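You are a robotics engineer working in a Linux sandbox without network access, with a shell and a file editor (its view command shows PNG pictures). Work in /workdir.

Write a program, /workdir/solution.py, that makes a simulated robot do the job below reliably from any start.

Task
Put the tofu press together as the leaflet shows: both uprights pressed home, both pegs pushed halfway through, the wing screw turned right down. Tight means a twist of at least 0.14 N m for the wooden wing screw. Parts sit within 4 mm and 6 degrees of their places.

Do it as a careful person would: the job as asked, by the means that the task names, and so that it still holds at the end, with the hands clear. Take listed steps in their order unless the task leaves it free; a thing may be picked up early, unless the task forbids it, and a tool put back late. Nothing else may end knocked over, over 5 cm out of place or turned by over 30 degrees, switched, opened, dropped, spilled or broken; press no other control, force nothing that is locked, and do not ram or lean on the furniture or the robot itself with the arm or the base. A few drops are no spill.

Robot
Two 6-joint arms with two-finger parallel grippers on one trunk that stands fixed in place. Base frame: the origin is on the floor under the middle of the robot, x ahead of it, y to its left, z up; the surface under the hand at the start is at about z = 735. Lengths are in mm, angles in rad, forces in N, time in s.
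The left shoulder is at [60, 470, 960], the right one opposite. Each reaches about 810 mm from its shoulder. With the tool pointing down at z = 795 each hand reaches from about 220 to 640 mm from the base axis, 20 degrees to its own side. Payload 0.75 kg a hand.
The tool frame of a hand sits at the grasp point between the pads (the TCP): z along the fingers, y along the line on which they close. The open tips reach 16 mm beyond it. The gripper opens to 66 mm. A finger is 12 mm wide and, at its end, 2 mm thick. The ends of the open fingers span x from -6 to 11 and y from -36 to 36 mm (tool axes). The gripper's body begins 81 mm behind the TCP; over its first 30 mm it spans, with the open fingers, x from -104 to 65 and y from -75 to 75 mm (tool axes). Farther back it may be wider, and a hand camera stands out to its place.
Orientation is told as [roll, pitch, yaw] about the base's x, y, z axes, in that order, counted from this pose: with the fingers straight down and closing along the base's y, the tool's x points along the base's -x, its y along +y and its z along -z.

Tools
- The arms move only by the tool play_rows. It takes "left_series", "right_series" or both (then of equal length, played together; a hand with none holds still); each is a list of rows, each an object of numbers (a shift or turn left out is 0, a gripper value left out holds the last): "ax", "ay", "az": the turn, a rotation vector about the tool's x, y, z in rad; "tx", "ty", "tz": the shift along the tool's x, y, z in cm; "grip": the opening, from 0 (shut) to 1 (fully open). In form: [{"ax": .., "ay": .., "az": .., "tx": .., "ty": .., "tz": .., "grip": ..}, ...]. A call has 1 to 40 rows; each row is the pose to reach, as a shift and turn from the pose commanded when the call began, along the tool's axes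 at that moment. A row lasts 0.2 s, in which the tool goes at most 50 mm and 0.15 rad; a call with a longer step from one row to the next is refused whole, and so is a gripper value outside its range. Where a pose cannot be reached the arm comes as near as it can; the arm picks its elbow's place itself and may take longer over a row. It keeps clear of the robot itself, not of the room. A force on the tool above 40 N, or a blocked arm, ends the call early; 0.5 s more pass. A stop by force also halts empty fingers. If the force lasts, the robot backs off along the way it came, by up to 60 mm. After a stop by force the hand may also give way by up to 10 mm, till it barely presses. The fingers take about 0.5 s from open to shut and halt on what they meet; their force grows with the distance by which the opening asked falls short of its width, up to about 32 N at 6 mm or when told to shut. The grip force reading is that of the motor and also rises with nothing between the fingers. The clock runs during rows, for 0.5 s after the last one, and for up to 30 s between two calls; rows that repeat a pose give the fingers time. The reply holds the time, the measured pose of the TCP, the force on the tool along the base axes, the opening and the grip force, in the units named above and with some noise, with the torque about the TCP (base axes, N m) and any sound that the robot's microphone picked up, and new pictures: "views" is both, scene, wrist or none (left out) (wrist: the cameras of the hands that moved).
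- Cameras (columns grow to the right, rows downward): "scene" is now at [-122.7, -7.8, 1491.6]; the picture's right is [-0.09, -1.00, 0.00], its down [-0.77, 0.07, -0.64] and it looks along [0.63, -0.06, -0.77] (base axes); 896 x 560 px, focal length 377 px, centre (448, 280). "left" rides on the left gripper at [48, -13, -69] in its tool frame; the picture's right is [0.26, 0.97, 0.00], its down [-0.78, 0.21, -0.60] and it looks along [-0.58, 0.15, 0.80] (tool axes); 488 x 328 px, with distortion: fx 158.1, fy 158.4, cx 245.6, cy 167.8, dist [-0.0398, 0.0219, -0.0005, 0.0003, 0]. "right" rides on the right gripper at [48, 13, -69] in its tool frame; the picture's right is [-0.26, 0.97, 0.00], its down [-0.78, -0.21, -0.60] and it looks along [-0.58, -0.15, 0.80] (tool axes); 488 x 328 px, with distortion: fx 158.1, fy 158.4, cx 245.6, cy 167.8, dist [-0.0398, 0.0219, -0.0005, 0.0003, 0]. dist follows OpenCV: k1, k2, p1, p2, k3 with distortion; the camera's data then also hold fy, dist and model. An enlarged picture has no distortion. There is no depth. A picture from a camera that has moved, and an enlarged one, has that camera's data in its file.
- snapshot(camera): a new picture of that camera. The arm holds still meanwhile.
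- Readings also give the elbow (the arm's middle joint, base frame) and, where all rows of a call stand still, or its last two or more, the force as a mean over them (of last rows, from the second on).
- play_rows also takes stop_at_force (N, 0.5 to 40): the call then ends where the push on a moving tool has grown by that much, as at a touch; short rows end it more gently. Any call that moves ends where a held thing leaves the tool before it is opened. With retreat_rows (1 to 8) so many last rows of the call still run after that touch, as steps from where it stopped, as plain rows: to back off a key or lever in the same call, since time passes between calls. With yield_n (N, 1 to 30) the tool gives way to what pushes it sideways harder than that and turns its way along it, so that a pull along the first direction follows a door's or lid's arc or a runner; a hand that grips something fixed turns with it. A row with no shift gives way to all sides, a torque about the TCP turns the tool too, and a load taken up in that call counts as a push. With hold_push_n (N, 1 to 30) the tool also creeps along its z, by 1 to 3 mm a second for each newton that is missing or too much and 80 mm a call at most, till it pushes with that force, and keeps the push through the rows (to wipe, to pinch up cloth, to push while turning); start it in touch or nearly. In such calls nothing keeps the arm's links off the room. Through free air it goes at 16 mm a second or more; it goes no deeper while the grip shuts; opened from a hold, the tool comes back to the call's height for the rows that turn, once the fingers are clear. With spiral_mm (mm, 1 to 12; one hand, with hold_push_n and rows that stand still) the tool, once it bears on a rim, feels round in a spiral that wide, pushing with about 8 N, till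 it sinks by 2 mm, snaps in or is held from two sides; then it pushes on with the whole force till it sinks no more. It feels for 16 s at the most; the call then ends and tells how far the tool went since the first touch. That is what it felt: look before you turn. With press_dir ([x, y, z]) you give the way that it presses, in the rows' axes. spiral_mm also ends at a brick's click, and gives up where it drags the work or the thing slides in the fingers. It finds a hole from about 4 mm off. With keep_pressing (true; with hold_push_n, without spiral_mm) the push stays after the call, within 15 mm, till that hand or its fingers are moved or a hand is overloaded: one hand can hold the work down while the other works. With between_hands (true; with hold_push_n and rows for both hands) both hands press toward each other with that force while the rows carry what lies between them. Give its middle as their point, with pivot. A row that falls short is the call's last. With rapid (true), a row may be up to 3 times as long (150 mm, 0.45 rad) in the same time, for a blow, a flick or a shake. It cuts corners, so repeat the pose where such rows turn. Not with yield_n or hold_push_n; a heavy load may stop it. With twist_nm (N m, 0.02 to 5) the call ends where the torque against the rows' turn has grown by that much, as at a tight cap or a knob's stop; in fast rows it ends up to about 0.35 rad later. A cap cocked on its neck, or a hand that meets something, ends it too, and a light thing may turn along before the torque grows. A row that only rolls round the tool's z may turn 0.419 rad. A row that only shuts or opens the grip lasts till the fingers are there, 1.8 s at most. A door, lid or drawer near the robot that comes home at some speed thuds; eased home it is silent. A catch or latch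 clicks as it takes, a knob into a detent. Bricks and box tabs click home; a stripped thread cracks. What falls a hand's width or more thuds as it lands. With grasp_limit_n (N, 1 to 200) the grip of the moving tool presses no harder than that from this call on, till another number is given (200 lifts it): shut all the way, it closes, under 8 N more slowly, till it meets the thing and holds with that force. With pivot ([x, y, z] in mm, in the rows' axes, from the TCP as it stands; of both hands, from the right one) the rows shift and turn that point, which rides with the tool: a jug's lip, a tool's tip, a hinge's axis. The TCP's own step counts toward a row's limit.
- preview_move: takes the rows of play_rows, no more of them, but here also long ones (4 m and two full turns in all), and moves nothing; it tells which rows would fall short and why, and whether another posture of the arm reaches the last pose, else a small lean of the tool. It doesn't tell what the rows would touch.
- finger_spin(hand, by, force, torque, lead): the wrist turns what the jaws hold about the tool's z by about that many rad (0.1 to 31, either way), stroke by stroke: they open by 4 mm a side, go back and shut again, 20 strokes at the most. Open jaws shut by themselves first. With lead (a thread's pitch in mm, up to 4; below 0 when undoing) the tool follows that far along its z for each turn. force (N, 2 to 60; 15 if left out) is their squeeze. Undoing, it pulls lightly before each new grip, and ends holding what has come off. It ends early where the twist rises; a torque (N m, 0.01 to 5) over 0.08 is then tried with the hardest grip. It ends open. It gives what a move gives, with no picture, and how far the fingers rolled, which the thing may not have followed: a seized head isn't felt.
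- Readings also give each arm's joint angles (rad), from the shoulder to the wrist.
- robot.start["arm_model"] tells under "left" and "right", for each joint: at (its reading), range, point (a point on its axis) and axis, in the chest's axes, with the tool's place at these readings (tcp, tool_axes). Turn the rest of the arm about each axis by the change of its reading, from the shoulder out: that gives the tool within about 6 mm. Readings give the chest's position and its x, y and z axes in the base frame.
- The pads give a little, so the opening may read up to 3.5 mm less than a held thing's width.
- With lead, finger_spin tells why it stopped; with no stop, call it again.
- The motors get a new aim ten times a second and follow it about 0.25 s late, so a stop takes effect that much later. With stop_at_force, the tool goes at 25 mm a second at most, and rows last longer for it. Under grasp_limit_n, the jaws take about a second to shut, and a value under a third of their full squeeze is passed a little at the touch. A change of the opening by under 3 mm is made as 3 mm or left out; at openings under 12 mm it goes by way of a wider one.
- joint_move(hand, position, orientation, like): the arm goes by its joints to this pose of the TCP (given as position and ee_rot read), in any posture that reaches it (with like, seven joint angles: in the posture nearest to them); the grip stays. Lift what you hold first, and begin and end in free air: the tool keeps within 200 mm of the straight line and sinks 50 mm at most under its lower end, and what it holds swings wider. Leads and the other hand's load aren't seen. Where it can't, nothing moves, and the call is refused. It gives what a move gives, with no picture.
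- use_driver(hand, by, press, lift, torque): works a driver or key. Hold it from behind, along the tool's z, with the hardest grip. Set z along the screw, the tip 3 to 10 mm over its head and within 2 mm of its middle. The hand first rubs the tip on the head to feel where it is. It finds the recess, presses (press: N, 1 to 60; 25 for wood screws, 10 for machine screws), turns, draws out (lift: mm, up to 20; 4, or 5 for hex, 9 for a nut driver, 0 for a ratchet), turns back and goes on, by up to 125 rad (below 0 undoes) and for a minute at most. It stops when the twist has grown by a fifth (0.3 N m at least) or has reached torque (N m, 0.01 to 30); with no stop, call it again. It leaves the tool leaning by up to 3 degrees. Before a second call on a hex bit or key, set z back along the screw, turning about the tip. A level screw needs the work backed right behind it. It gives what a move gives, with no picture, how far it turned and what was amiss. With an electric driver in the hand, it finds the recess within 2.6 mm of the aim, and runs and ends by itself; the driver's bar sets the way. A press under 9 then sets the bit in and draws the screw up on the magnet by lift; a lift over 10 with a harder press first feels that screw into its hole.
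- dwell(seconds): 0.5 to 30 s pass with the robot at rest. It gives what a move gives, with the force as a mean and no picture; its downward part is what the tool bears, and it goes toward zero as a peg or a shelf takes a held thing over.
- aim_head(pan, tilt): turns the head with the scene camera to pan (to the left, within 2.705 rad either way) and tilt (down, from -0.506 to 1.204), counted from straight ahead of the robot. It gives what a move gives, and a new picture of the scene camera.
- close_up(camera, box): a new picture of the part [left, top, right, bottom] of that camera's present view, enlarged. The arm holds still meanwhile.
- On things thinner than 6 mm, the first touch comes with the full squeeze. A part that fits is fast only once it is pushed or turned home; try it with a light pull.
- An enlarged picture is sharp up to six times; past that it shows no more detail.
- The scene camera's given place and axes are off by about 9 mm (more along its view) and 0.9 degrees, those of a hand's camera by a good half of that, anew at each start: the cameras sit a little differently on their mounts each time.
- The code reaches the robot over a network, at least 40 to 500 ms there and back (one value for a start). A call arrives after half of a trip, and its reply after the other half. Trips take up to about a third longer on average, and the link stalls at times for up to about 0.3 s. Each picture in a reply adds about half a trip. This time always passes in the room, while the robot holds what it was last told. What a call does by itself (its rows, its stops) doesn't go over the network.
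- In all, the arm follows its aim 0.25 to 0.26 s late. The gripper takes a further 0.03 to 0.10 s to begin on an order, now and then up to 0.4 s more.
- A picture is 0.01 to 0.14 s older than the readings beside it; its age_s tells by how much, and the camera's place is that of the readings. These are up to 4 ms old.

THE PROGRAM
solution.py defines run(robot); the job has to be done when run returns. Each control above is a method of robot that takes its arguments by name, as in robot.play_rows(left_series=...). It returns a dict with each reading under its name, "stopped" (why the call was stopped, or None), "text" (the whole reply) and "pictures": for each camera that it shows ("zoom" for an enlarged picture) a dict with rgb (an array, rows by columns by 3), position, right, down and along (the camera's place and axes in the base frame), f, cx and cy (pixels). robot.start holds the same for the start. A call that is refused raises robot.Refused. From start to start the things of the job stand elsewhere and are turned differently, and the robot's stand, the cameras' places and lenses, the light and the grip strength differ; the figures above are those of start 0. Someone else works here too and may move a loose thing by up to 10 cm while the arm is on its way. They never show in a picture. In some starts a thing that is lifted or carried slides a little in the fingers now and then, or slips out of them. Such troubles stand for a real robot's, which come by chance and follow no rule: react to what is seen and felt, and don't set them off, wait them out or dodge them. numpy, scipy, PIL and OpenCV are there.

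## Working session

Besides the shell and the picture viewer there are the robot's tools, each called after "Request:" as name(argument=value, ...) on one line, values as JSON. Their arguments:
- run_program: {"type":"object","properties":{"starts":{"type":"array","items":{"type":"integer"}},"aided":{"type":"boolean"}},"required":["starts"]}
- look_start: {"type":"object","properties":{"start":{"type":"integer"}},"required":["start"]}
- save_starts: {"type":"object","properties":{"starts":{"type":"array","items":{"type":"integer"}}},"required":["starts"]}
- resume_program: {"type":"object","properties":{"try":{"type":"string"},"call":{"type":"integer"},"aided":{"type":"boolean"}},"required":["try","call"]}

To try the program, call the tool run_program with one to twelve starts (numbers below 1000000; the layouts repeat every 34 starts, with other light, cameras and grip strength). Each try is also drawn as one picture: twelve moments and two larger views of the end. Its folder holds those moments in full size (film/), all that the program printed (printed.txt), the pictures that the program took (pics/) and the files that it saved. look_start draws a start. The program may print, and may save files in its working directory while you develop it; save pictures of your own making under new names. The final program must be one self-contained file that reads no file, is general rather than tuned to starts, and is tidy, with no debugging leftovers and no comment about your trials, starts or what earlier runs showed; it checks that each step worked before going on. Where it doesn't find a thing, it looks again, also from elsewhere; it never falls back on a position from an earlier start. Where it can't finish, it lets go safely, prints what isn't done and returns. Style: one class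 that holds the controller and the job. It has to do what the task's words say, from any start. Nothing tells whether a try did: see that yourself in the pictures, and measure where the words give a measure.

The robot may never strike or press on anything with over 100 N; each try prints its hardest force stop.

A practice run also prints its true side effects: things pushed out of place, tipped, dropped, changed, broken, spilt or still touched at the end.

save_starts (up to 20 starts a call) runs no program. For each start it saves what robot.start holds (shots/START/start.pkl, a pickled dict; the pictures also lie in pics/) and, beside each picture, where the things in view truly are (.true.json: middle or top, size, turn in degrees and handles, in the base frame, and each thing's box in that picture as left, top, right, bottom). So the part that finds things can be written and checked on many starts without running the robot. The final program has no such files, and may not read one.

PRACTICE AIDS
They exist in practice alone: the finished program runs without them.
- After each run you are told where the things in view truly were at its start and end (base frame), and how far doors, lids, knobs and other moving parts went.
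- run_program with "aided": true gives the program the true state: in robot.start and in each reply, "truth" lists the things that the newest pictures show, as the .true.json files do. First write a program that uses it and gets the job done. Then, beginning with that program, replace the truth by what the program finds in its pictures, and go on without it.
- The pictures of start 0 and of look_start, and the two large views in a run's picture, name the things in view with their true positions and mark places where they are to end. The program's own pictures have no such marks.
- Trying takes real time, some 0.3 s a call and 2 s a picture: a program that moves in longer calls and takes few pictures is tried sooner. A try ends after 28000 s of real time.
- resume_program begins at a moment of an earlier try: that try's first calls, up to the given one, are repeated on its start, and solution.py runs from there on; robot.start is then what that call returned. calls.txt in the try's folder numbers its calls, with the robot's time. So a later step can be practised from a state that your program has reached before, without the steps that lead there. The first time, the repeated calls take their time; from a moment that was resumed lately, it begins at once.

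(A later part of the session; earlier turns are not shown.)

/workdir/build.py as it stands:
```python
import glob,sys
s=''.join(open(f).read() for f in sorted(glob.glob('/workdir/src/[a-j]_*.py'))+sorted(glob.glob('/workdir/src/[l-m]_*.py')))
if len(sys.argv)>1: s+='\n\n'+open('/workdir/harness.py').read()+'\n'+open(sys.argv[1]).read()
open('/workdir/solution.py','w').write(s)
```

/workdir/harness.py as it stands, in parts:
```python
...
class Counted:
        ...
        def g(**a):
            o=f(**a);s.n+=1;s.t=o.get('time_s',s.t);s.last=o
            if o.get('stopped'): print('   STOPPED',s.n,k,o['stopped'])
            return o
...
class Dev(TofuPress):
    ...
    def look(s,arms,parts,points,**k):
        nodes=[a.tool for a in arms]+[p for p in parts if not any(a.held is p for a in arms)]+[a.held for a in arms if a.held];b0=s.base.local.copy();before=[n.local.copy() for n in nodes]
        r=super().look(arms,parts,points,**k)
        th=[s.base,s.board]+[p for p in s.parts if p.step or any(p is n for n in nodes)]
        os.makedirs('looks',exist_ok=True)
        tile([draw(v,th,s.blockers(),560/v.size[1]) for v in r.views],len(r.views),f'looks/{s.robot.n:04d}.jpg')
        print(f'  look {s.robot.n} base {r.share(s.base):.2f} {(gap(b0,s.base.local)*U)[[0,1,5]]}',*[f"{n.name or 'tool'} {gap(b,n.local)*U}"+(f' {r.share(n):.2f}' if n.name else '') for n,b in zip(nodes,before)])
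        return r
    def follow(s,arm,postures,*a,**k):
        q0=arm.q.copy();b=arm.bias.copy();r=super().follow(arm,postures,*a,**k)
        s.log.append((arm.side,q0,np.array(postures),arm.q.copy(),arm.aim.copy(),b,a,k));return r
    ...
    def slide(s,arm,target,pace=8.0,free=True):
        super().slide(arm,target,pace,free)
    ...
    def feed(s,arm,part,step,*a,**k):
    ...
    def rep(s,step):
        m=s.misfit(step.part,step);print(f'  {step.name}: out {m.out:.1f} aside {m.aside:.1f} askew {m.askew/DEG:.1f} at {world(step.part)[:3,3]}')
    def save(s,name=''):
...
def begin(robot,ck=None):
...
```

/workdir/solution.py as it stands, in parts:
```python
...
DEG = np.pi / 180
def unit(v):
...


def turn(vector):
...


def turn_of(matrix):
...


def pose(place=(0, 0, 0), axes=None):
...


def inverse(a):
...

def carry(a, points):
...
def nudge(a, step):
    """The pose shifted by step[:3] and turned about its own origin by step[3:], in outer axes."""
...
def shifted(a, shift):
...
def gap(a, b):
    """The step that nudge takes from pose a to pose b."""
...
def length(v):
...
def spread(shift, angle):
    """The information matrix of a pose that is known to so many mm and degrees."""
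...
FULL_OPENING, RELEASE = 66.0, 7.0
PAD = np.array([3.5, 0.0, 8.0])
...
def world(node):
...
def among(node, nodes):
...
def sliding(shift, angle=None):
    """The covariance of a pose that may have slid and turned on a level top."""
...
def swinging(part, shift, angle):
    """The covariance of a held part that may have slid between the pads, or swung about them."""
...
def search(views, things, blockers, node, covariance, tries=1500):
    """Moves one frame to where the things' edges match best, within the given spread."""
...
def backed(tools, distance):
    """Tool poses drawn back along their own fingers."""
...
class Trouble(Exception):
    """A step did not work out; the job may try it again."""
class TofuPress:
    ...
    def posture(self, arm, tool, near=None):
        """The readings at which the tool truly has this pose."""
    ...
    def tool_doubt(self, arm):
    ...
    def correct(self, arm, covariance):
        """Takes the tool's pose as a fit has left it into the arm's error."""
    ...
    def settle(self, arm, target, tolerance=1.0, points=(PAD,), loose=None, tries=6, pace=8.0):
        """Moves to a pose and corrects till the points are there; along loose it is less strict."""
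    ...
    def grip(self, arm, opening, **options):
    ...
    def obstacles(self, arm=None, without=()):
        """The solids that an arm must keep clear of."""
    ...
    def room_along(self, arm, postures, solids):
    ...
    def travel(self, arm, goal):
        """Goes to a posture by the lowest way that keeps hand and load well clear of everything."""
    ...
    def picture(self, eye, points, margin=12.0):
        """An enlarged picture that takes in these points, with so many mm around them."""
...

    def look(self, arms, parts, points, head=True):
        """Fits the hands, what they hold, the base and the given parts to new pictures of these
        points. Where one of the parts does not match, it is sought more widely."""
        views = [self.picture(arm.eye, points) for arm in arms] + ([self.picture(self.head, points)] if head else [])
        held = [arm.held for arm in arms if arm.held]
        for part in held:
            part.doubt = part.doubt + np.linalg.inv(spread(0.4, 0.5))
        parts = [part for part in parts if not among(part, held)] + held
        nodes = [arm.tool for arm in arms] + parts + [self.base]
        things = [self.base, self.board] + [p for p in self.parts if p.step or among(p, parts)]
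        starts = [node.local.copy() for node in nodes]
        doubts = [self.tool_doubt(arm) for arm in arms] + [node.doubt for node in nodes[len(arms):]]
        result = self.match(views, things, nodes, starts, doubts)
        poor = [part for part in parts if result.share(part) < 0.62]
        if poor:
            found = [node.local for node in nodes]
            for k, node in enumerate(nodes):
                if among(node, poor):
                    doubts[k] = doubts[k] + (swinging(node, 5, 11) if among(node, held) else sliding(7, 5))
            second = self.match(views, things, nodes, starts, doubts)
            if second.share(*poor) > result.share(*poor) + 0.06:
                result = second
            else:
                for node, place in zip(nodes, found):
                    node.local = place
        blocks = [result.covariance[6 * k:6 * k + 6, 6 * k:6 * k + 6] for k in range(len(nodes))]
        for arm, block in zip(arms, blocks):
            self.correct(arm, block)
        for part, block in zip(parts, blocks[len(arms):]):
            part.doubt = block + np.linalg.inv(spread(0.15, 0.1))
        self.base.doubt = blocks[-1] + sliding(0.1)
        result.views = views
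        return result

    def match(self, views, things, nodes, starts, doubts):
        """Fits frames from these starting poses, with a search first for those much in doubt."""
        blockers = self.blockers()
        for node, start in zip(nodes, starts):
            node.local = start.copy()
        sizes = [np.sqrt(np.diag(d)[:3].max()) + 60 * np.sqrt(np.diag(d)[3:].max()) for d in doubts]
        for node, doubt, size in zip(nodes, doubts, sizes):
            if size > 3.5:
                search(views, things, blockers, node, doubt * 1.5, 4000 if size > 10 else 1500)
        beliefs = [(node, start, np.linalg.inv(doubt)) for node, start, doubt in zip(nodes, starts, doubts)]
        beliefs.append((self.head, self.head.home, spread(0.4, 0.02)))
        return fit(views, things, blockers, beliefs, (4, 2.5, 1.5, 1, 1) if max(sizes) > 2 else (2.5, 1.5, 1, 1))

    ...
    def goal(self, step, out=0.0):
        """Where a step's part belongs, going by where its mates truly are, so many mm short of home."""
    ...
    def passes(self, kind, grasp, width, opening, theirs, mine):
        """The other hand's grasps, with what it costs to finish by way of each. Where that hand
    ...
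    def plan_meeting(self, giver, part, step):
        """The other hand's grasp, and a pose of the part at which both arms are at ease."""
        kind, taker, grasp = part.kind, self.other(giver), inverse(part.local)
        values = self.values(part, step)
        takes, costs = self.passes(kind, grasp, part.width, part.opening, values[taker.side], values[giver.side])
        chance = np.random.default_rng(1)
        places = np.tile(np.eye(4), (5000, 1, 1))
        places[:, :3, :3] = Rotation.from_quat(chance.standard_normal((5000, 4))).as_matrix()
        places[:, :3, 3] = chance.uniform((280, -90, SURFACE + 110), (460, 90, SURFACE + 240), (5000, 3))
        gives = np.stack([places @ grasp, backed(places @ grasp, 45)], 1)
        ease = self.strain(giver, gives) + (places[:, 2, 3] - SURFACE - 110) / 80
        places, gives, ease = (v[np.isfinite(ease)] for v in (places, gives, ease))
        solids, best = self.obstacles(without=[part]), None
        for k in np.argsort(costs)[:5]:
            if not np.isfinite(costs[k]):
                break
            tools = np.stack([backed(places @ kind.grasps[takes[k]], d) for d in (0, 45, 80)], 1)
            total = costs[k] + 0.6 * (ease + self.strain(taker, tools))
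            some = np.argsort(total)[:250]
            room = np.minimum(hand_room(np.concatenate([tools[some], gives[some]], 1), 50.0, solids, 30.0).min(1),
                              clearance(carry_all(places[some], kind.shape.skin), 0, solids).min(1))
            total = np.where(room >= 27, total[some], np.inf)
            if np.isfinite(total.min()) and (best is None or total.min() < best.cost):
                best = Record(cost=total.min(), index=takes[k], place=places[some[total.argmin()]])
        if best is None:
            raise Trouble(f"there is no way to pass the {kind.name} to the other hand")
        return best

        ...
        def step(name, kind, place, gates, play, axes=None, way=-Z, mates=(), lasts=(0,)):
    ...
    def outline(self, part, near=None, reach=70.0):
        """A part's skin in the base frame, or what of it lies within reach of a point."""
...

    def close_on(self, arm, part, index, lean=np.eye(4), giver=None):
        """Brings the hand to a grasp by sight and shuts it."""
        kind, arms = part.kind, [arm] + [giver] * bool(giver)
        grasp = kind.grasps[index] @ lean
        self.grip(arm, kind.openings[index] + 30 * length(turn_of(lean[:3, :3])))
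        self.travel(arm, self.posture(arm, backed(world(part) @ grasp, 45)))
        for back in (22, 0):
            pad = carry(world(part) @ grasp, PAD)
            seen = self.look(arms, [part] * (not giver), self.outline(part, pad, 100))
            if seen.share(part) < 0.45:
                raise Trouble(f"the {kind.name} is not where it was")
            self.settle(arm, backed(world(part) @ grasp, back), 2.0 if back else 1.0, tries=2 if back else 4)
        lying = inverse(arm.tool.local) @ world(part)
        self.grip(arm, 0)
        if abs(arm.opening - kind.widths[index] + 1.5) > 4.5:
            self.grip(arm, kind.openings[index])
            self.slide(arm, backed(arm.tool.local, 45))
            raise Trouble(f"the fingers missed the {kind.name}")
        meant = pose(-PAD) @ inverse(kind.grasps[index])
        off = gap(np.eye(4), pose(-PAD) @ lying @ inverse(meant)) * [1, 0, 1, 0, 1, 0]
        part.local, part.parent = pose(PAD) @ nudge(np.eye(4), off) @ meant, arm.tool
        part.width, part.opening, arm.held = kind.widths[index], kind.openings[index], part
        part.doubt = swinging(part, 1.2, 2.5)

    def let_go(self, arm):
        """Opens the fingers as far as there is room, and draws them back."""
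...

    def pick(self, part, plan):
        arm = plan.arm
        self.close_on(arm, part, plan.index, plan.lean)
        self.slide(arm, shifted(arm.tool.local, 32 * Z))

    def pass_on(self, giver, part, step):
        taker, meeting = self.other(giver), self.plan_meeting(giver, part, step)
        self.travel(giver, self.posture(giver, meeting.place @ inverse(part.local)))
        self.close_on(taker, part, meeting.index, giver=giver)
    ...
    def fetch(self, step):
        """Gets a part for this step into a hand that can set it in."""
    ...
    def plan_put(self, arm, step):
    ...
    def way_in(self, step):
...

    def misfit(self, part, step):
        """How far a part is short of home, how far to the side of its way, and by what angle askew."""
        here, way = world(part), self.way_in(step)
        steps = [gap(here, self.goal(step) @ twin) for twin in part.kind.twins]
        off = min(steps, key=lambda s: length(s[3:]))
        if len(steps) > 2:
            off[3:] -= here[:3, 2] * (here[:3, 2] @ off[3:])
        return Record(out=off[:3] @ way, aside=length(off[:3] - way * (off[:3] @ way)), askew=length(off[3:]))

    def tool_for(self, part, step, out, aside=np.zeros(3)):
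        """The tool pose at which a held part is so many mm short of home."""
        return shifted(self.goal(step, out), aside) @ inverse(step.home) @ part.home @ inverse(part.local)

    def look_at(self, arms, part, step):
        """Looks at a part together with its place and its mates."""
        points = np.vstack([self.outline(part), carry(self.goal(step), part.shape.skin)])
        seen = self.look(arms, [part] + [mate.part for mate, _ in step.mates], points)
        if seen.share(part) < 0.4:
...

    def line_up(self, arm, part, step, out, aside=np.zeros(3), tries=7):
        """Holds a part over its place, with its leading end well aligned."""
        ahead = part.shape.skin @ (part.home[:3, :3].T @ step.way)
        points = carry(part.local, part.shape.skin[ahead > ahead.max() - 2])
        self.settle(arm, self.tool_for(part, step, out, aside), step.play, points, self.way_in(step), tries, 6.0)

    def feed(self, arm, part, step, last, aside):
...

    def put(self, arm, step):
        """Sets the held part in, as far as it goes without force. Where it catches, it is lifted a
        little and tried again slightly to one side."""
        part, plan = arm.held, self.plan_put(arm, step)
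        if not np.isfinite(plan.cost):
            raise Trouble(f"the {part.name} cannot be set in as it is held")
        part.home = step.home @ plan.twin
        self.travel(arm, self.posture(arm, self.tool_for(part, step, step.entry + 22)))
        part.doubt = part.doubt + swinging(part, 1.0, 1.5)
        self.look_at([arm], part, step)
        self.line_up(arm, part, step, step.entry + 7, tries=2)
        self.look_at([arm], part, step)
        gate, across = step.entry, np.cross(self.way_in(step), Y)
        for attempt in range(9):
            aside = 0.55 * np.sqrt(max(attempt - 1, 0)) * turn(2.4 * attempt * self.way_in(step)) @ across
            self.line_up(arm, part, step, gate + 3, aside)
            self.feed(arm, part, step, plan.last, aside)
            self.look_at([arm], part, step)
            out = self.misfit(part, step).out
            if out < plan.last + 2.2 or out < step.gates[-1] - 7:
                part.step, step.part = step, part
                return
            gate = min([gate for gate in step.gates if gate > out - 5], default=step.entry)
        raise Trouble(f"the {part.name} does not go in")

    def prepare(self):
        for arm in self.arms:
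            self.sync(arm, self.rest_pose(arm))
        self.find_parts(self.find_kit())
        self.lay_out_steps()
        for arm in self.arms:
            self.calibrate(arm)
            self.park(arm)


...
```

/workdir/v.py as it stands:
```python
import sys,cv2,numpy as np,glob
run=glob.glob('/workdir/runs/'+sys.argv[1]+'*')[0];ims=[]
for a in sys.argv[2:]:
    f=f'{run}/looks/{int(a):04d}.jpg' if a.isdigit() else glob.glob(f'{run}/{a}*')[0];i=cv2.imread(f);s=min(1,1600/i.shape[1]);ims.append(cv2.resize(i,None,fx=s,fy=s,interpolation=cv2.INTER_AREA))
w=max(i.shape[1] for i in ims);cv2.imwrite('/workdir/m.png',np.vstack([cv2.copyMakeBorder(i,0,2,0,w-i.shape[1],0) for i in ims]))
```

```bash
cd /workdir; cut -c1-230 runs/014_start18/printed.txt | head -90; python3 v.py 014 224 251 257
```

```text
  look 17 base 0.85 [ 0.22  0.01 -0.06] tool [-0.13  2.93 -3.64  0.68  2.39  1.79]
  look 19 base 0.87 [0.14 0.04 0.01] tool [ 0.22 -0.51  0.54  0.14  0.23 -0.2 ]
  look 21 base 0.87 [ 0.05 -0.    0.  ] tool [0.2  0.23 0.36 0.06 0.2  0.22]
  look 28 base 0.81 [ 0.16  0.03 -0.02] tool [-2.1  -3.52 -1.21 -0.7  -1.6   2.77]
  look 30 base 0.85 [ 0.03  0.02 -0.  ] tool [-0.14 -0.46  0.78 -0.22  0.32 -0.09]
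  look 32 base 0.88 [-0.02 -0.01 -0.  ] tool [ 0.33  0.78  1.15 -0.02  0.06  0.03]
== checkpoint 34 prepared t=107.6 real=115
## far long side
  plan long side left cost 3.3 direct True w10.0 pad [ 0. 48. 21.] tilt 50 (0.1s)
  plan long side left cost 3.5 direct True w10.0 pad [ 0. 48. 21.] tilt 50 (0.1s)
  look 38 base 0.62 [-0. -0.  0.] tool [ 2.47 -0.92 -0.03  0.09  0.31 -0.07] long side [ 0.57  0.42 -0.26 -0.13 -0.08 -0.22] 0.82
  look 41 base 0.44 [-0.01 -0.01  0.  ] tool [ 0.31 -0.06 -0.26  0.06  0.06 -0.03] long side [ 0.07  0.04 -0.05  0.02 -0.02  0.01] 0.84
== checkpoint 47 fetched t=131.9 real=132
  look 51 base 0.88 [-0.1  -0.03  0.05] tool [ 0.94  0.35  0.94 -0.4   0.13 -0.12] long side [ 2.48  0.62  1.43 -0.75  0.94  0.66] 0.90
  look 55 base 0.89 [ 0.06 -0.05  0.01] tool [-0.45  0.37 -0.41 -0.02 -0.04  0.01] long side [ 0.86 -0.29  0.49  0.3   0.02 -0.23] 0.89
  feed 64 7.8/0.3 4.0/0.9 -0.8/0.9 F [-12.    7.6   3.5]
  look 66 base 0.89 [-0.08  0.03 -0.01] tool [ 0.34 -0.06  0.63 -0.01 -0.03  0.07] long side [-0.44  0.29 -0.04  0.12  0.16 -0.44] 0.88
  far long side: out 0.2 aside 0.2 askew 0.5 at [538.78 -35.16 798.21]
  look 72 base 0.89 [0.05 0.06 0.01] tool [ 0.09 -0.42  0.2  -0.19  0.09 -0.08] long side [-0.18  0.18 -0.52 -0.25 -0.44 -0.22] 0.84
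  far long side: out -0.3 aside 0.4 askew 0.2 at [538.65 -34.91 797.69]
== checkpoint 72 far long side t=171.0 real=168
## near long side
  plan long side left cost 2.0 direct True w10.0 pad [ 0.  0. 21.] tilt 40 (0.1s)
  look 77 base 0.99 [-0.02  0.07  0.01] tool [ 0.   -1.11  0.33 -0.1   0.18 -0.08] long side [ 0.94  0.45 -0.32  0.03 -0.18 -0.2 ] 0.83
  look 80 base 0.99 [-0.02 -0.    0.  ] tool [ 0.08 -0.04  0.06  0.04  0.03 -0.02] long side [ 0.05  0.04 -0.07 -0.03 -0.03  0.  ] 0.80
== checkpoint 83 fetched t=195.7 real=185
  look 86 base 0.96 [-0.03 -0.02  0.01] tool [ 0.29  0.24 -0.22  0.28  0.08  0.04] long side [-0.   -0.18  1.02  0.16 -0.05  0.3 ] 0.87
  look 90 base 0.97 [-0.01 -0.02 -0.  ] tool [-0.04  0.04  0.05  0.02  0.07  0.02] long side [-0.22 -0.02 -0.05  0.02 -0.07  0.01] 0.85
  feed 100 10.3/1.3 5.8/0.1 1.2/0.7 -0.2/0.5 F [-0.7  1.6  5.7]
  look 102 base 0.98 [-0.1  -0.08  0.  ] tool [ 0.13 -0.06 -0.19  0.07  0.06  0.05] long side [-0.    0.05 -0.03 -0.04 -0.07  0.01] 0.82
  near long side: out -0.4 aside 0.6 askew 0.2 at [438.59 -34.92 797.62]
  look 108 base 0.97 [ 0.03 -0.01  0.01] tool [-0.12  0.    0.11  0.06  0.06 -0.07] long side [ 0.16 -0.47  0.01  0.14 -0.17 -0.2 ] 0.87
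  near long side: out -0.4 aside 0.9 askew 0.3 at [438.78 -35.42 797.62]
== checkpoint 108 near long side t=234.7 real=222
## left short side
  plan short side left cost 1.9 direct True w10.0 pad [  0.   0. -18.] tilt 40 (0.2s)
  plan short side left cost 1.9 direct True w10.0 pad [  0.   0. -18.] tilt 40 (0.2s)
  look 113 base 0.48 [-0. -0. -0.] tool [ 0.93  0.2  -0.05  0.41  0.02  0.06] short side [ 1.62  0.77 -1.58 -0.1   0.02 -0.21] 0.90
  look 117 base 0.66 [ 0.02  0.   -0.  ] tool [ 0.21  0.22  0.56  0.04 -0.02 -0.02] short side [ 0.24  0.09 -0.28  0.05  0.    0.04] 0.88
== checkpoint 120 fetched t=259.9 real=241
  look 124 base 0.97 [ 0.01 -0.   -0.01] tool [ 0.42 -0.15  0.48  0.32 -0.12  0.21] long side [ 0.05  0.04 -0.    0.05 -0.01 -0.02] 0.85 long side [-0.   -0.05 -0.08 -0.02  0.04  0.03] 0.89 short side [-0.01 -0.24 -0.8   0.75  0.5
  look 128 base 0.96 [ 0.02 -0.03 -0.01] tool [ 0.    0.14 -0.14  0.09 -0.05  0.05] long side [ 0.03  0.02  0.01  0.03 -0.03 -0.02] 0.84 long side [ 0.03  0.02 -0.06  0.    0.03  0.03] 0.89 short side [ 0.01  0.02 -0.09 -0.15 -0.0
  feed 145 62.1/0.3 58.6/0.7 52.0/0.7 42.6/0.7 33.1/0.9 29.6/1.0 27.3/0.4 25.2/0.4 16.6/0.1 6.7/0.9 2.2/0.7 -0.4/1.2 F [ 0.7 -1.4  4.9]
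  look 147 base 0.95 [ 0.   -0.07  0.02] tool [ 0.04  0.18  0.04  0.1  -0.11 -0.02] long side [-0.01  0.42 -0.09 -0.06 -0.02 -0.08] 0.85 long side [ 0.18 -0.1   0.01 -0.03  0.3  -0.09] 0.88 short side [-0.04 -0.04  0.12  0.33  0.0
  left short side: out -0.4 aside 1.1 askew 0.6 at [489.74  28.86 800.58]
  look 153 base 0.93 [-0.01 -0.02 -0.02] tool [ 0.4   0.19 -0.3  -0.01 -0.19  0.07] short side [-0.15  0.41  0.18 -0.3   0.09  0.44] 0.88 long side [ 0.07  0.01  0.01  0.02 -0.05 -0.03] 0.83 long side [-0.03 -0.03 -0.11 -0.05 -0.0
  left short side: out -0.2 aside 0.7 askew 0.5 at [489.59  29.25 800.76]
== checkpoint 153 left short side t=314.6 real=295
## right short side
  plan short side left cost 8.8 direct False w10.0 pad [  0. -16. -18.] tilt 50 (2.6s)
  look 157 base 0.42 [-0.07  0.01  0.01] tool [-0.19 -0.74  0.6  -0.1   0.19  0.1 ] short side [ 0.5   0.23 -0.58 -0.06 -0.3  -0.08] 0.91
  look 161 base 0.47 [-0.07  0.01  0.01] tool [ 0.09 -0.03  0.09 -0.07  0.09  0.02] short side [ 0.02  0.01 -0.03 -0.02  0.01  0.01] 0.90
  meet cost 9.0 w10.0 pad [  0.  16. -18.] at [287.09  26.83 850.93] (0.4s)
  look 171 base 0.92 [ 0.07  0.01 -0.01] tool [ 0.42 -0.48  0.28  0.24 -0.24 -0.08] tool [-0.79 -0.26 -0.54  0.11  0.05  0.09] short side [-0.11 -0.32  0.31  0.56 -0.19  0.63] 0.83
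  look 176 base 0.92 [ 0.02 -0.07  0.  ] tool [-0.11 -0.39 -0.02  0.02  0.02 -0.01] tool [-0.05  0.04 -0.06  0.06 -0.03  0.05] short side [-0.03 -0.05 -0.06  0.06  0.12  0.04] 0.84
== checkpoint 184 fetched t=382.7 real=355
  look 188 base 0.96 [0.02 0.03 0.01] tool [-0.14 -0.37 -0.93 -0.16  0.16 -0.02] long side [ 0.19 -0.13 -0.07  0.01 -0.07 -0.01] 0.95 long side [ 0.01 -0.   -0.06  0.03 -0.06  0.06] 0.93 short side [-1.19  0.28 -0.6  -0.28 -1.25 -
  look 192 base 0.96 [-0.04  0.01 -0.01] tool [ 0.23 -0.02 -0.06  0.02  0.    0.04] long side [ 0.04 -0.05 -0.04 -0.    0.    0.01] 0.96 long side [ 0.02  0.01 -0.06  0.04 -0.04  0.01] 0.94 short side [-0.   -0.   -0.1   0.07 -0.0
  feed 209 63.0/0.1 60.1/1.1 55.9/1.0 47.1/1.1 38.4/1.6 31.9/1.3 30.1/1.0 27.9/0.7 25.9/1.0 18.6/0.3 11.0/0.2 2.9/0.1 1.0/0.7 -0.2/1.0 F [-0.3 -0.3  6.6]
  look 211 base 0.96 [-0.28  0.26 -0.04] tool [ 0.14 -0.44 -0.42 -0.01 -0.05 -0.07] long side [-0.08 -0.21 -0.14 -0.02 -0.08  0.2 ] 0.96 long side [-0.4   0.13 -0.25 -0.18 -0.04  0.11] 0.97 short side [ 0.2  -0.26 -0.02  0.33 -0.2
  right short side: out -0.6 aside 0.0 askew 0.5 at [488.08 -99.98 800.37]
  look 217 base 0.97 [ 0.   -0.05  0.01] tool [-0.12  0.11 -0.08  0.01  0.03  0.02] short side [-0.41  0.07 -0.18  0.55  0.17  0.06] 0.88 long side [ 0.01  0.01 -0.09  0.04 -0.03 -0.01] 0.93 long side [-0.09  0.04 -0.04  0.01  0.0
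  right short side: out -0.8 aside 0.3 askew 0.7 at [487.69 -99.96 800.18]
== checkpoint 217 right short side t=436.8 real=413
## plate
  plan plate right cost 2.3 direct True w21.6 pad [0. 0. 9.] tilt 30 (0.3s)
  look 221 base 0.99 [-0.09 -0.03 -0.01] tool [ 0.43  0.28  0.61  0.03 -0.05 -0.04] plate [-0.1   0.04  0.04  0.15  0.15  0.07] 0.95
  look 224 base 0.99 [-0.05  0.03 -0.  ] tool [-0.17 -0.22  0.22 -0.06 -0.1  -0.  ] plate [ 22.87 -19.47   0.07   0.01   0.07  -0.14] 0.96
== checkpoint 228 fetched t=460.8 real=432
  look 231 base 0.99 [ 0.03 -0.03  0.  ] tool [-0.04  0.65 -0.3   0.16  0.05 -0.02] plate [-1.39  0.44  1.48 -0.38  0.06 -0.64] 0.70
  look 235 base 0.99 [ 0.04 -0.02  0.  ] tool [-0.    0.09 -0.35  0.06  0.08  0.02] plate [ 0.01 -0.06  0.32 -0.   -0.13 -0.34] 0.68
  feed 249 65.0/0.4 61.7/1.8 58.7/0.9 55.2/0.8 47.2/0.6 38.7/1.3 31.3/1.0 24.4/2.1 23.8/3.6 23.8/3.6 23.6/3.9 23.5/4.0 23.1/4.8 F [ 5.6  4.3 10.3]
  look 251 base 0.99 [ 0.31 -0.29  0.01] tool [ 0.48  0.42  0.05  0.01 -0.07  0.05] plate [ 0.16 -0.25  0.05  0.48  0.11  0.12] 0.41
  plate: out 23.0 aside 5.5 askew 1.7 at [490.48 -30.38 813.02]
  look 257 base 0.98 [ 0.04  0.23 -0.  ] tool [ 0.3  -1.17 -0.1  -0.03 -0.08 -0.01] plate [-0.38  0.06  0.75  0.52  0.29  0.87] 0.38
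Traceback (most recent call last):
  File "solution.py", line 1756, in run
    arm=c.fetch(st);c.save('fetched');c.put(arm,st);c.rep(st);c.let_go(arm);c.look_at([arm],st.part,st);c.rep(st);c.save(st.name)
                                                                            ~~~~~~~~~^^^^^^^^^^^^^^^^^^
  File "solution.py", line 1626, in look_at
    raise Trouble(f"the {part.name} is not where it should be")
<run_path>.Trouble: the plate is not where it should be
```

View /workdir/m.png

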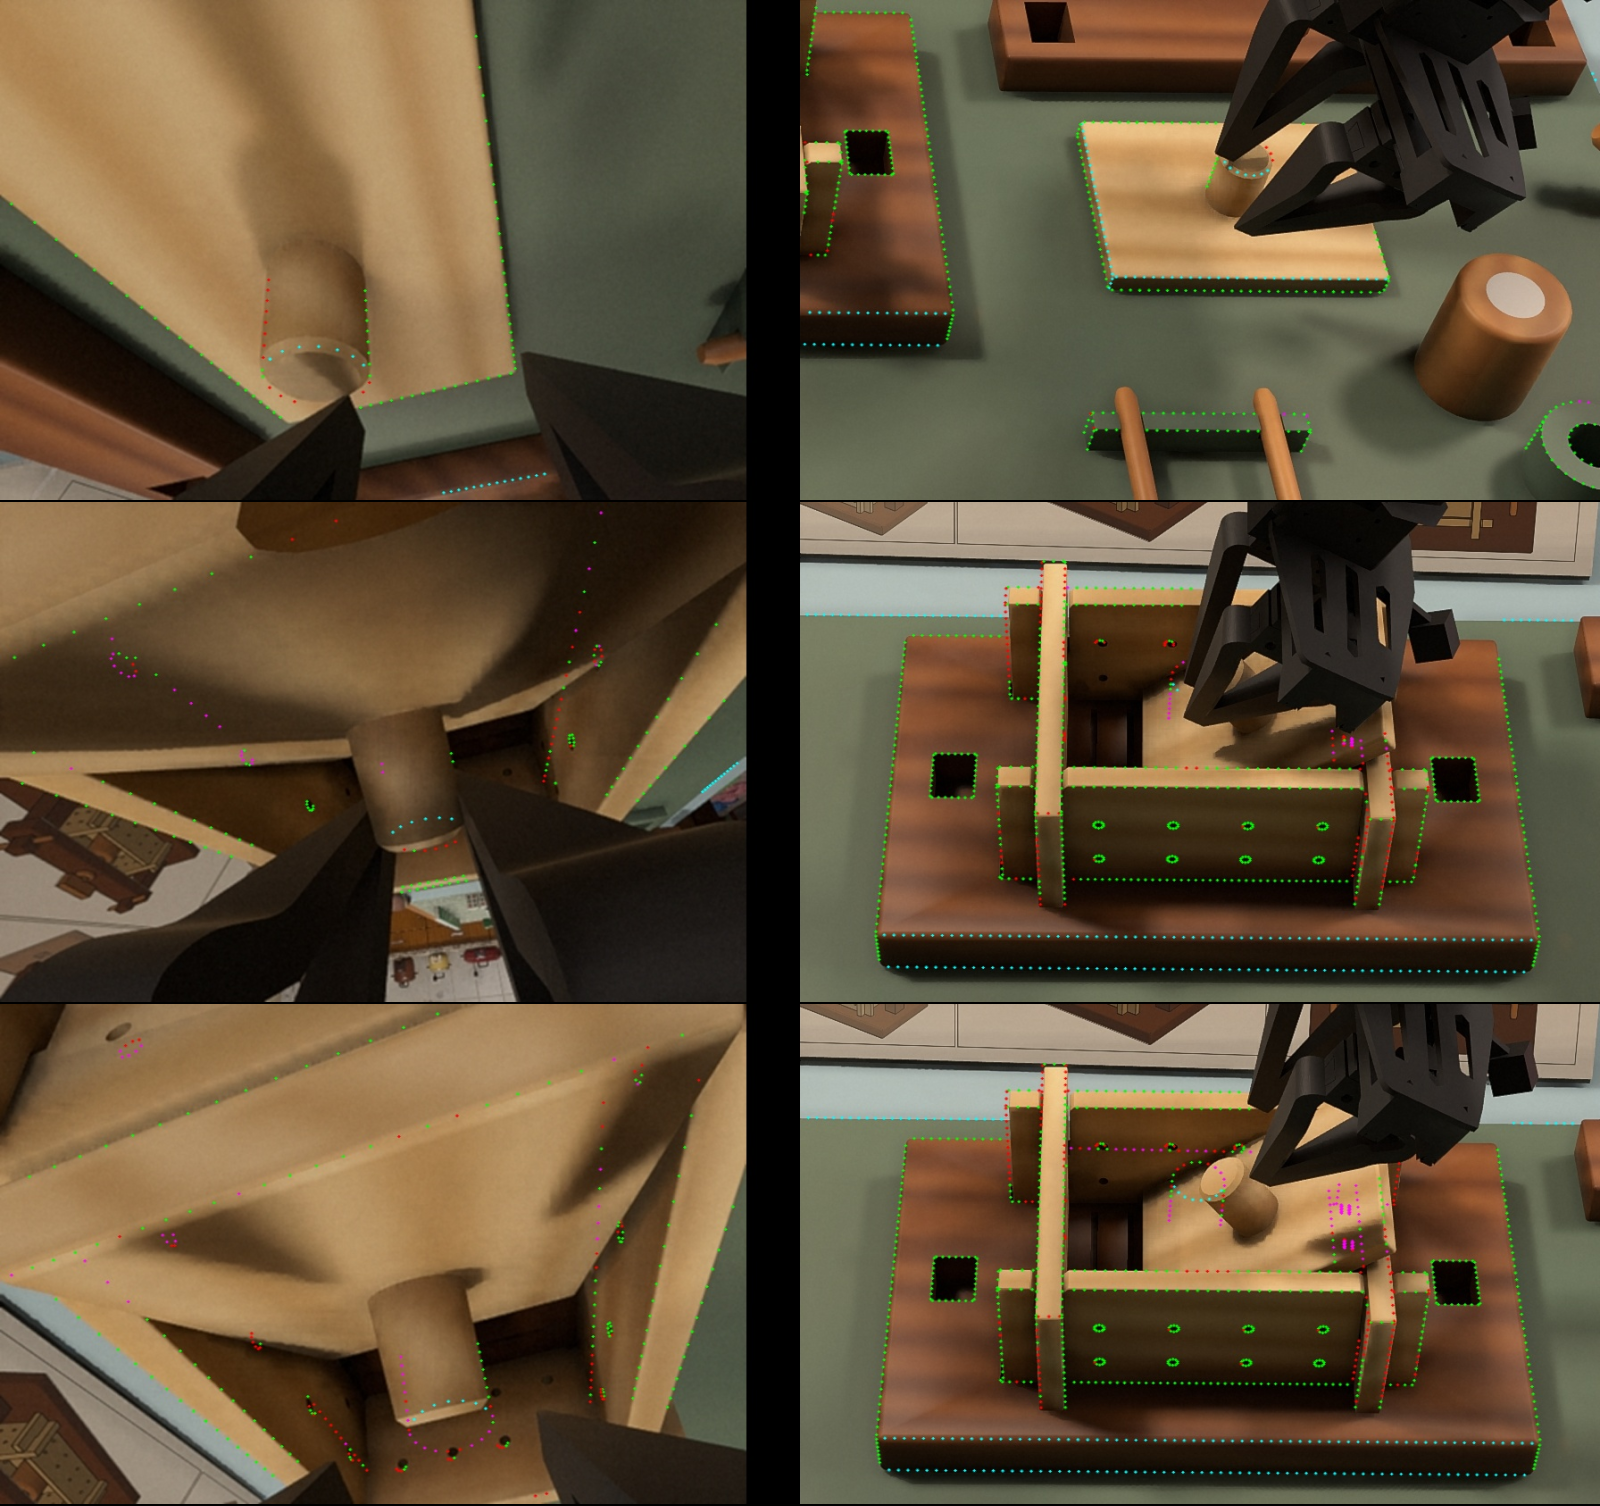

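```bash
cd /workdir; python3 v.py 014 231 235
```

```text
(no output)
```

View /workdir/m.png

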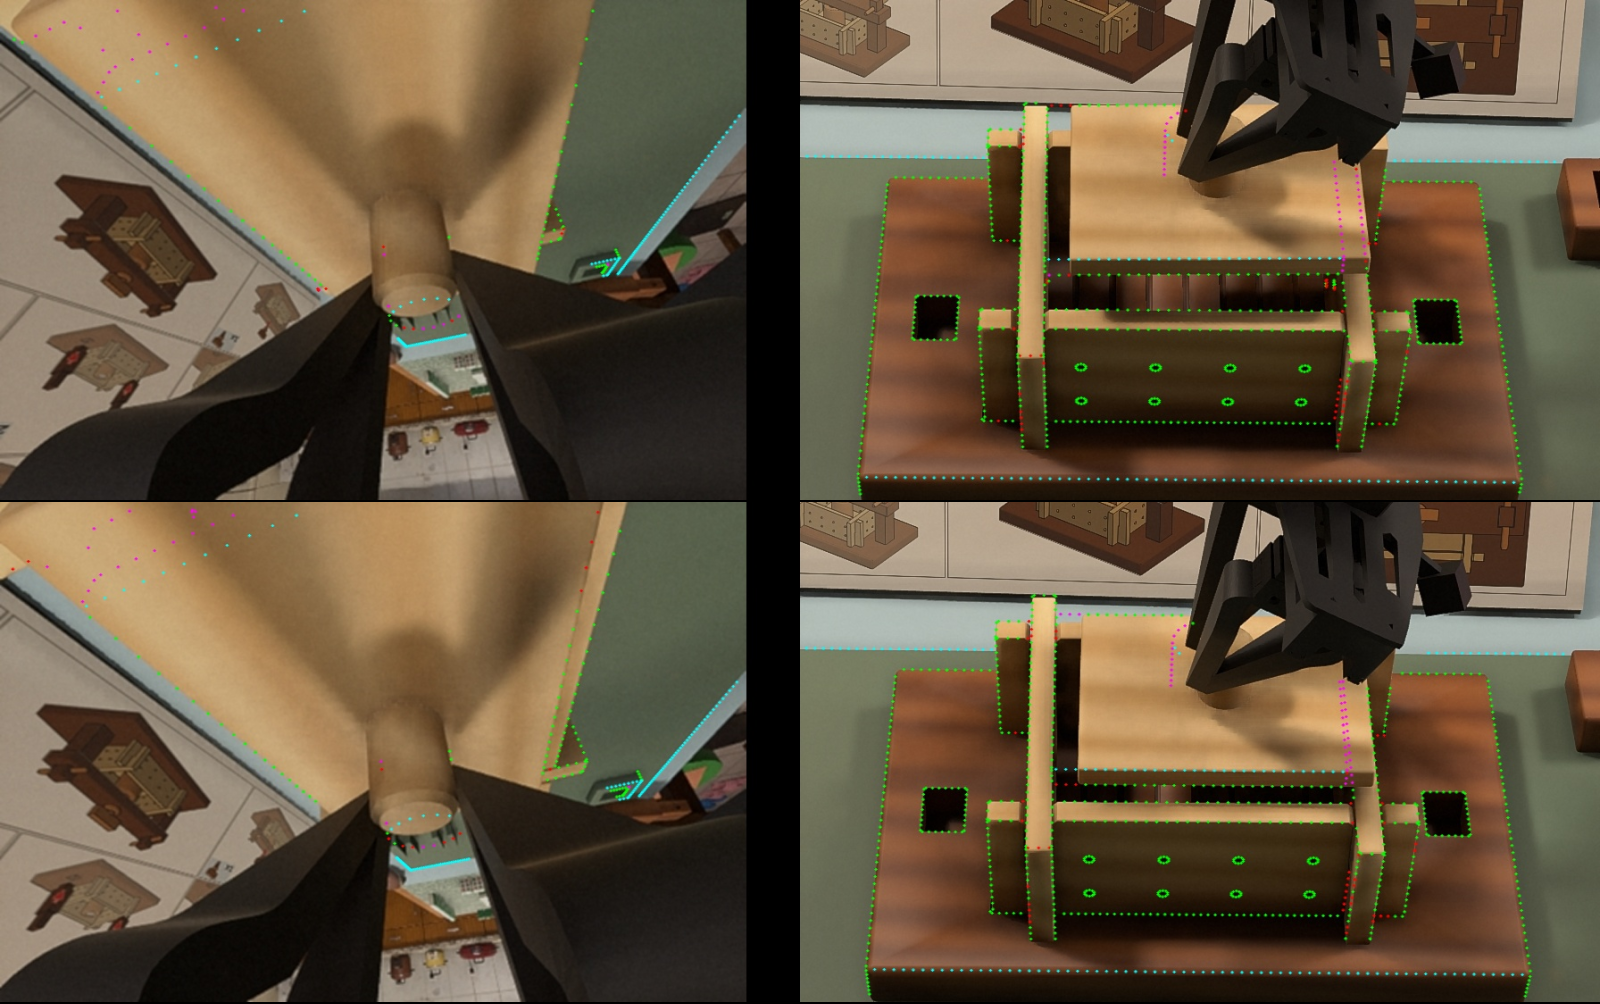

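```bash
cd /workdir; cat > ed.py <<'E'
def sub(f,a,b,n=1):
    f='/workdir/'+(f if '.' in f else __import__('glob').glob('/workdir/src/'+f+'_*.py')[0][9:])
    s=open(f).read();assert a in s,(f,a);open(f,'w').write(s.replace(a,b) if n==0 else s.replace(a,b,n))
def setdef(f,name,text):
    import re
    f='/workdir/'+(f if '.' in f else __import__('glob').glob('/workdir/src/'+f+'_*.py')[0][9:])
    s=open(f).read();m=re.search(r'^( *)def '+name+r'\(',s,re.M);ind=m.group(1)
    e=re.search(r'\n\n+(?= {0,%d}\S)'%len(ind),s[m.end():])
    end=m.end()+e.start() if e else len(s.rstrip('\n'))
    open(f,'w').write(s[:m.start()]+text.strip('\n')+s[end:])
E
python3 - <<'E'
from ed import *
setdef('i','look','''
    def look(self, arms, parts, points, head=True):
        """Fits the hands, what they hold, the base and the given parts to new pictures of these
        points. Where one of the parts matches poorly, it is sought more and more widely."""
        views = [self.picture(arm.eye, points) for arm in arms] + ([self.picture(self.head, points)] if head else [])
        held = [arm.held for arm in arms if arm.held]
        for part in held:
            part.doubt = part.doubt + np.linalg.inv(spread(0.4, 0.5))
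        parts = [part for part in parts if not among(part, held)] + held
        nodes = [arm.tool for arm in arms] + parts + [self.base]
        things = [self.base, self.board] + [p for p in self.parts if p.step or among(p, parts)]
        starts = [node.local.copy() for node in nodes]
        doubts = [self.tool_doubt(arm) for arm in arms] + [node.doubt for node in nodes[len(arms):]]
        result = self.match(views, things, nodes, starts, doubts)
        for limit, shift, angle in ((0.78, 5, 9), (0.6, 15, 22)):
            poor = [part for part in parts if result.share(part) < limit and not (part.step and limit > 0.7)]
            if not poor:
                break
            found = [node.local for node in nodes]
            wider = [doubt + among(node, poor) * (swinging(node, shift, angle) if node.parent else sliding(shift, angle / 2))
                     for node, doubt in zip(nodes, doubts)]
            second = self.match(views, things, nodes, starts, wider)
            if second.share(*poor) > result.share(*poor) + 0.07:
                result = second
            else:
                for node, place in zip(nodes, found):
                    node.local = place
        blocks = [result.covariance[6 * k:6 * k + 6, 6 * k:6 * k + 6] for k in range(len(nodes))]
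        for arm, block in zip(arms, blocks):
            self.correct(arm, block)
        for part, block in zip(parts, blocks[len(arms):]):
            part.doubt = block + np.linalg.inv(spread(0.15, 0.1))
        self.base.doubt = blocks[-1] + sliding(0.1)
        result.views = views
        return result
''')
sub('i','''wider = [doubt + among(node, poor) * (swinging(node, shift, angle) if node.parent else sliding(shift, angle / 2))
                     for node, doubt in zip(nodes, doubts)]''','''wider = [doubt + self.wandering(node, shift, angle) if among(node, poor) else doubt
                     for node, doubt in zip(nodes, doubts)]''')
sub('i','''    def match(self''','''    def wandering(self, part, shift, angle):
        """The covariance of the ways in which a part may have moved unseen."""
        if part.parent is None:
            return sliding(shift, angle / 2)
        if part.parent is self.base:
            return np.linalg.inv(spread(shift / 2, angle / 2))
        return swinging(part, shift, angle)

    def match(self''')
setdef('l','close_on','''
    def close_on(self, arm, part, index, lean=np.eye(4), giver=None):
        """Brings the hand to a grasp by sight and shuts it."""
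        kind, arms = part.kind, [arm] + [giver] * bool(giver)
        grasp, planned = kind.grasps[index] @ lean, world(part)
        self.grip(arm, kind.openings[index] + 30 * length(turn_of(lean[:3, :3])))
        self.travel(arm, self.posture(arm, backed(planned @ grasp, 45)))
        for back, leeway in ((22, 14), (0, 5)):
            pad = carry(world(part) @ grasp, PAD)
            seen = self.look(arms, [part] * (not giver), self.outline(part, pad, 100))
            if seen.share(part) < 0.45 or length(carry(world(part) @ grasp, PAD) - pad) > leeway:
                raise Trouble(f"the {kind.name} is not where it was")
            self.settle(arm, backed(world(part) @ grasp, back), 2.0 if back else 1.0, tries=2 if back else 4)
        lying = inverse(arm.tool.local) @ world(part)
        self.grip(arm, 0)
        if abs(arm.opening - kind.widths[index] + 1.5) > 4.5:
            self.grip(arm, kind.openings[index])
            raise Trouble(f"the fingers missed the {kind.name}")
        meant = pose(-PAD) @ inverse(kind.grasps[index])
        off = gap(np.eye(4), pose(-PAD) @ lying @ inverse(meant)) * [1, 0, 1, 0, 1, 0]
        part.local, part.parent = pose(PAD) @ nudge(np.eye(4), off) @ meant, arm.tool
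        part.width, arm.held = kind.widths[index], part
        part.doubt = swinging(part, 1.2, 2.5)
''')
sub('j','self.passes(kind, grasp, part.width, part.opening,','self.passes(kind, grasp, part.width, part.width + RELEASE,')
setdef('l','pick','''
    def pick(self, part, plan):
        arm = plan.arm
        self.close_on(arm, part, plan.index, plan.lean)
        self.slide(arm, shifted(arm.tool.local, 32 * Z))
        if self.look([arm], [], self.outline(part)).share(part) < 0.4:
            raise Trouble(f"the {part.name} does not sit in the fingers as it should")
''')
setdef('l','misfit','''
    def misfit(self, part, step):
        """How far a part is short of home where it lags most, how far to the side of its way, and
        by what angle askew."""
        here, way = world(part), self.way_in(step)
        off = min((gap(here, self.goal(step) @ twin) for twin in part.kind.twins), key=lambda s: length(s[3:]))
        if len(part.kind.twins) > 2:
            off[3:] -= here[:3, 2] * (here[:3, 2] @ off[3:])
        lags = np.cross(off[3:], self.leading(part, step) @ here[:3, :3].T) @ way
        return Record(out=off[:3] @ way, lag=off[:3] @ way + lags.max(), askew=length(off[3:]),
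                      aside=length(off[:3] - way * (off[:3] @ way)))

    def leading(self, part, step):
        """The points of a part that go in first."""
        ahead = part.shape.skin @ (step.home[:3, :3].T @ step.way)
        return part.shape.skin[ahead > ahead.max() - 2]
''')
setdef('l','line_up','''
    def line_up(self, arm, part, step, out, aside=np.zeros(3), tries=7):
        """Holds a part over its place, with its leading end well aligned."""
        points = carry(part.local, self.leading(part, step))
        self.settle(arm, self.tool_for(part, step, out, aside), step.play, points, self.way_in(step), tries, 6.0)
''')
setdef('l','put','''
    def put(self, arm, step):
        """Sets the held part in, as far as it goes without force, and looks after each gate. Where it
        has caught, it is lifted a little and tried again slightly to one side."""
        part, plan = arm.held, self.plan_put(arm, step)
        if not np.isfinite(plan.cost):
            raise Trouble(f"the {part.name} cannot be set in as it is held")
        part.home = step.home @ plan.twin
        self.travel(arm, self.posture(arm, self.tool_for(part, step, step.entry + 22)))
        part.doubt = part.doubt + swinging(part, 1.0, 1.5)
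        self.look_at([arm], part, step)
        self.line_up(arm, part, step, step.entry + 7, tries=2)
        self.look_at([arm], part, step)
        way, misses, aside = self.way_in(step), 0, np.zeros(3)
        self.line_up(arm, part, step, step.entry + 3)
        stages = [gate - 7 for gate in step.gates if gate - 7 > plan.last + 4] + [plan.last]
        while stages:
            self.feed(arm, part, step, stages[0], aside)
            self.look_at([arm], part, step)
            lag = self.misfit(part, step).lag
            gate = min([gate for gate in step.gates if gate > lag - 8], default=step.entry)
            if lag < stages[0] + 3.2 or lag < step.gates[-1] - 8:
                stages.pop(0)
                continue
            misses += 1
            if misses > 8:
                raise Trouble(f"the {part.name} does not go in")
            aside = 0.55 * np.sqrt(misses - 1) * turn(2.4 * misses * way) @ np.cross(way, Y)
            self.slide(arm, shifted(arm.tool.local, -(gate + 4 - self.misfit(part, step).out) * way), 5.0)
            self.line_up(arm, part, step, gate + 3, aside)
        part.step, step.part = step, part
''')
sub('l','''    def prepare(self):''','''    def withdraw(self, arm):
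        """Draws a hand out of whatever it is near, by the way with the most room."""
        solids = self.obstacles(arm)
        ways = [-arm.tool.local[:3, 2], Z, unit(Z - arm.tool.local[:3, 2]), -X]
        lines = [np.array([self.posture(arm, shifted(arm.tool.local, d * way), arm.q) for d in (0, 8, 16, 28, 45)])
                 for way in ways]
        rooms = [self.room_along(arm, line, solids)[0] for line in lines]
        if rooms[0][0] < 20:
            self.follow(arm, lines[int(np.argmax([np.minimum(room, 3).sum() + 0.02 * room[-1] for room in rooms]))][1:], 8.0)

    def prepare(self):''')
sub('harness.py',"out {m.out:.1f} aside","out {m.out:.1f} lag {m.lag:.1f} aside")
sub('harness.py',"""        print(f'  look {s.robot.n} base {r.share(s.base):.2f} {(gap(b0,s.base.local)*U)[[0,1,5]]}',*[f"{n.name or 'tool'} {gap(b,n.local)*U}"+(f' {r.share(n):.2f}' if n.name else '') for n,b in zip(nodes,before)])""",
"""        sz=lambda g:f'{length(g[:3]):.1f}mm/{length(g[3:])/DEG:.1f}'
        print(f'  look {s.robot.n} base {r.share(s.base):.2f} {sz(gap(b0,s.base.local))}',*[f"| {n.name or 'tool'} {sz(gap(b,n.local))}"+(f' {r.share(n):.2f}' if n.name else '') for n,b in zip(nodes,before)],f'({time.time()-t0:.1f}s)')""")
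sub('harness.py',"b0=s.base.local.copy();","b0=s.base.local.copy();t0=time.time();")
E
cat > x3.py <<'E'
def run(robot):
    c=begin(robot,'014_start18/ck_217.pkl')
    for st in c.steps[4:7]:
        print('##',st.name)
        try: arm=c.fetch(st)
        except Trouble as t:
            print(t)
            for a in c.arms: c.withdraw(a)
            arm=c.fetch(st)
        c.save('fetched');c.put(arm,st);c.rep(st);c.save('put')
        if st is c.steps[6]: break
        c.let_go(arm);c.look_at([arm],st.part,st);c.rep(st);c.save(st.name)
E
python3 build.py x3.py; python3 -c "import ast;ast.parse(open('solution.py').read())"
```

```text
(no output)
```

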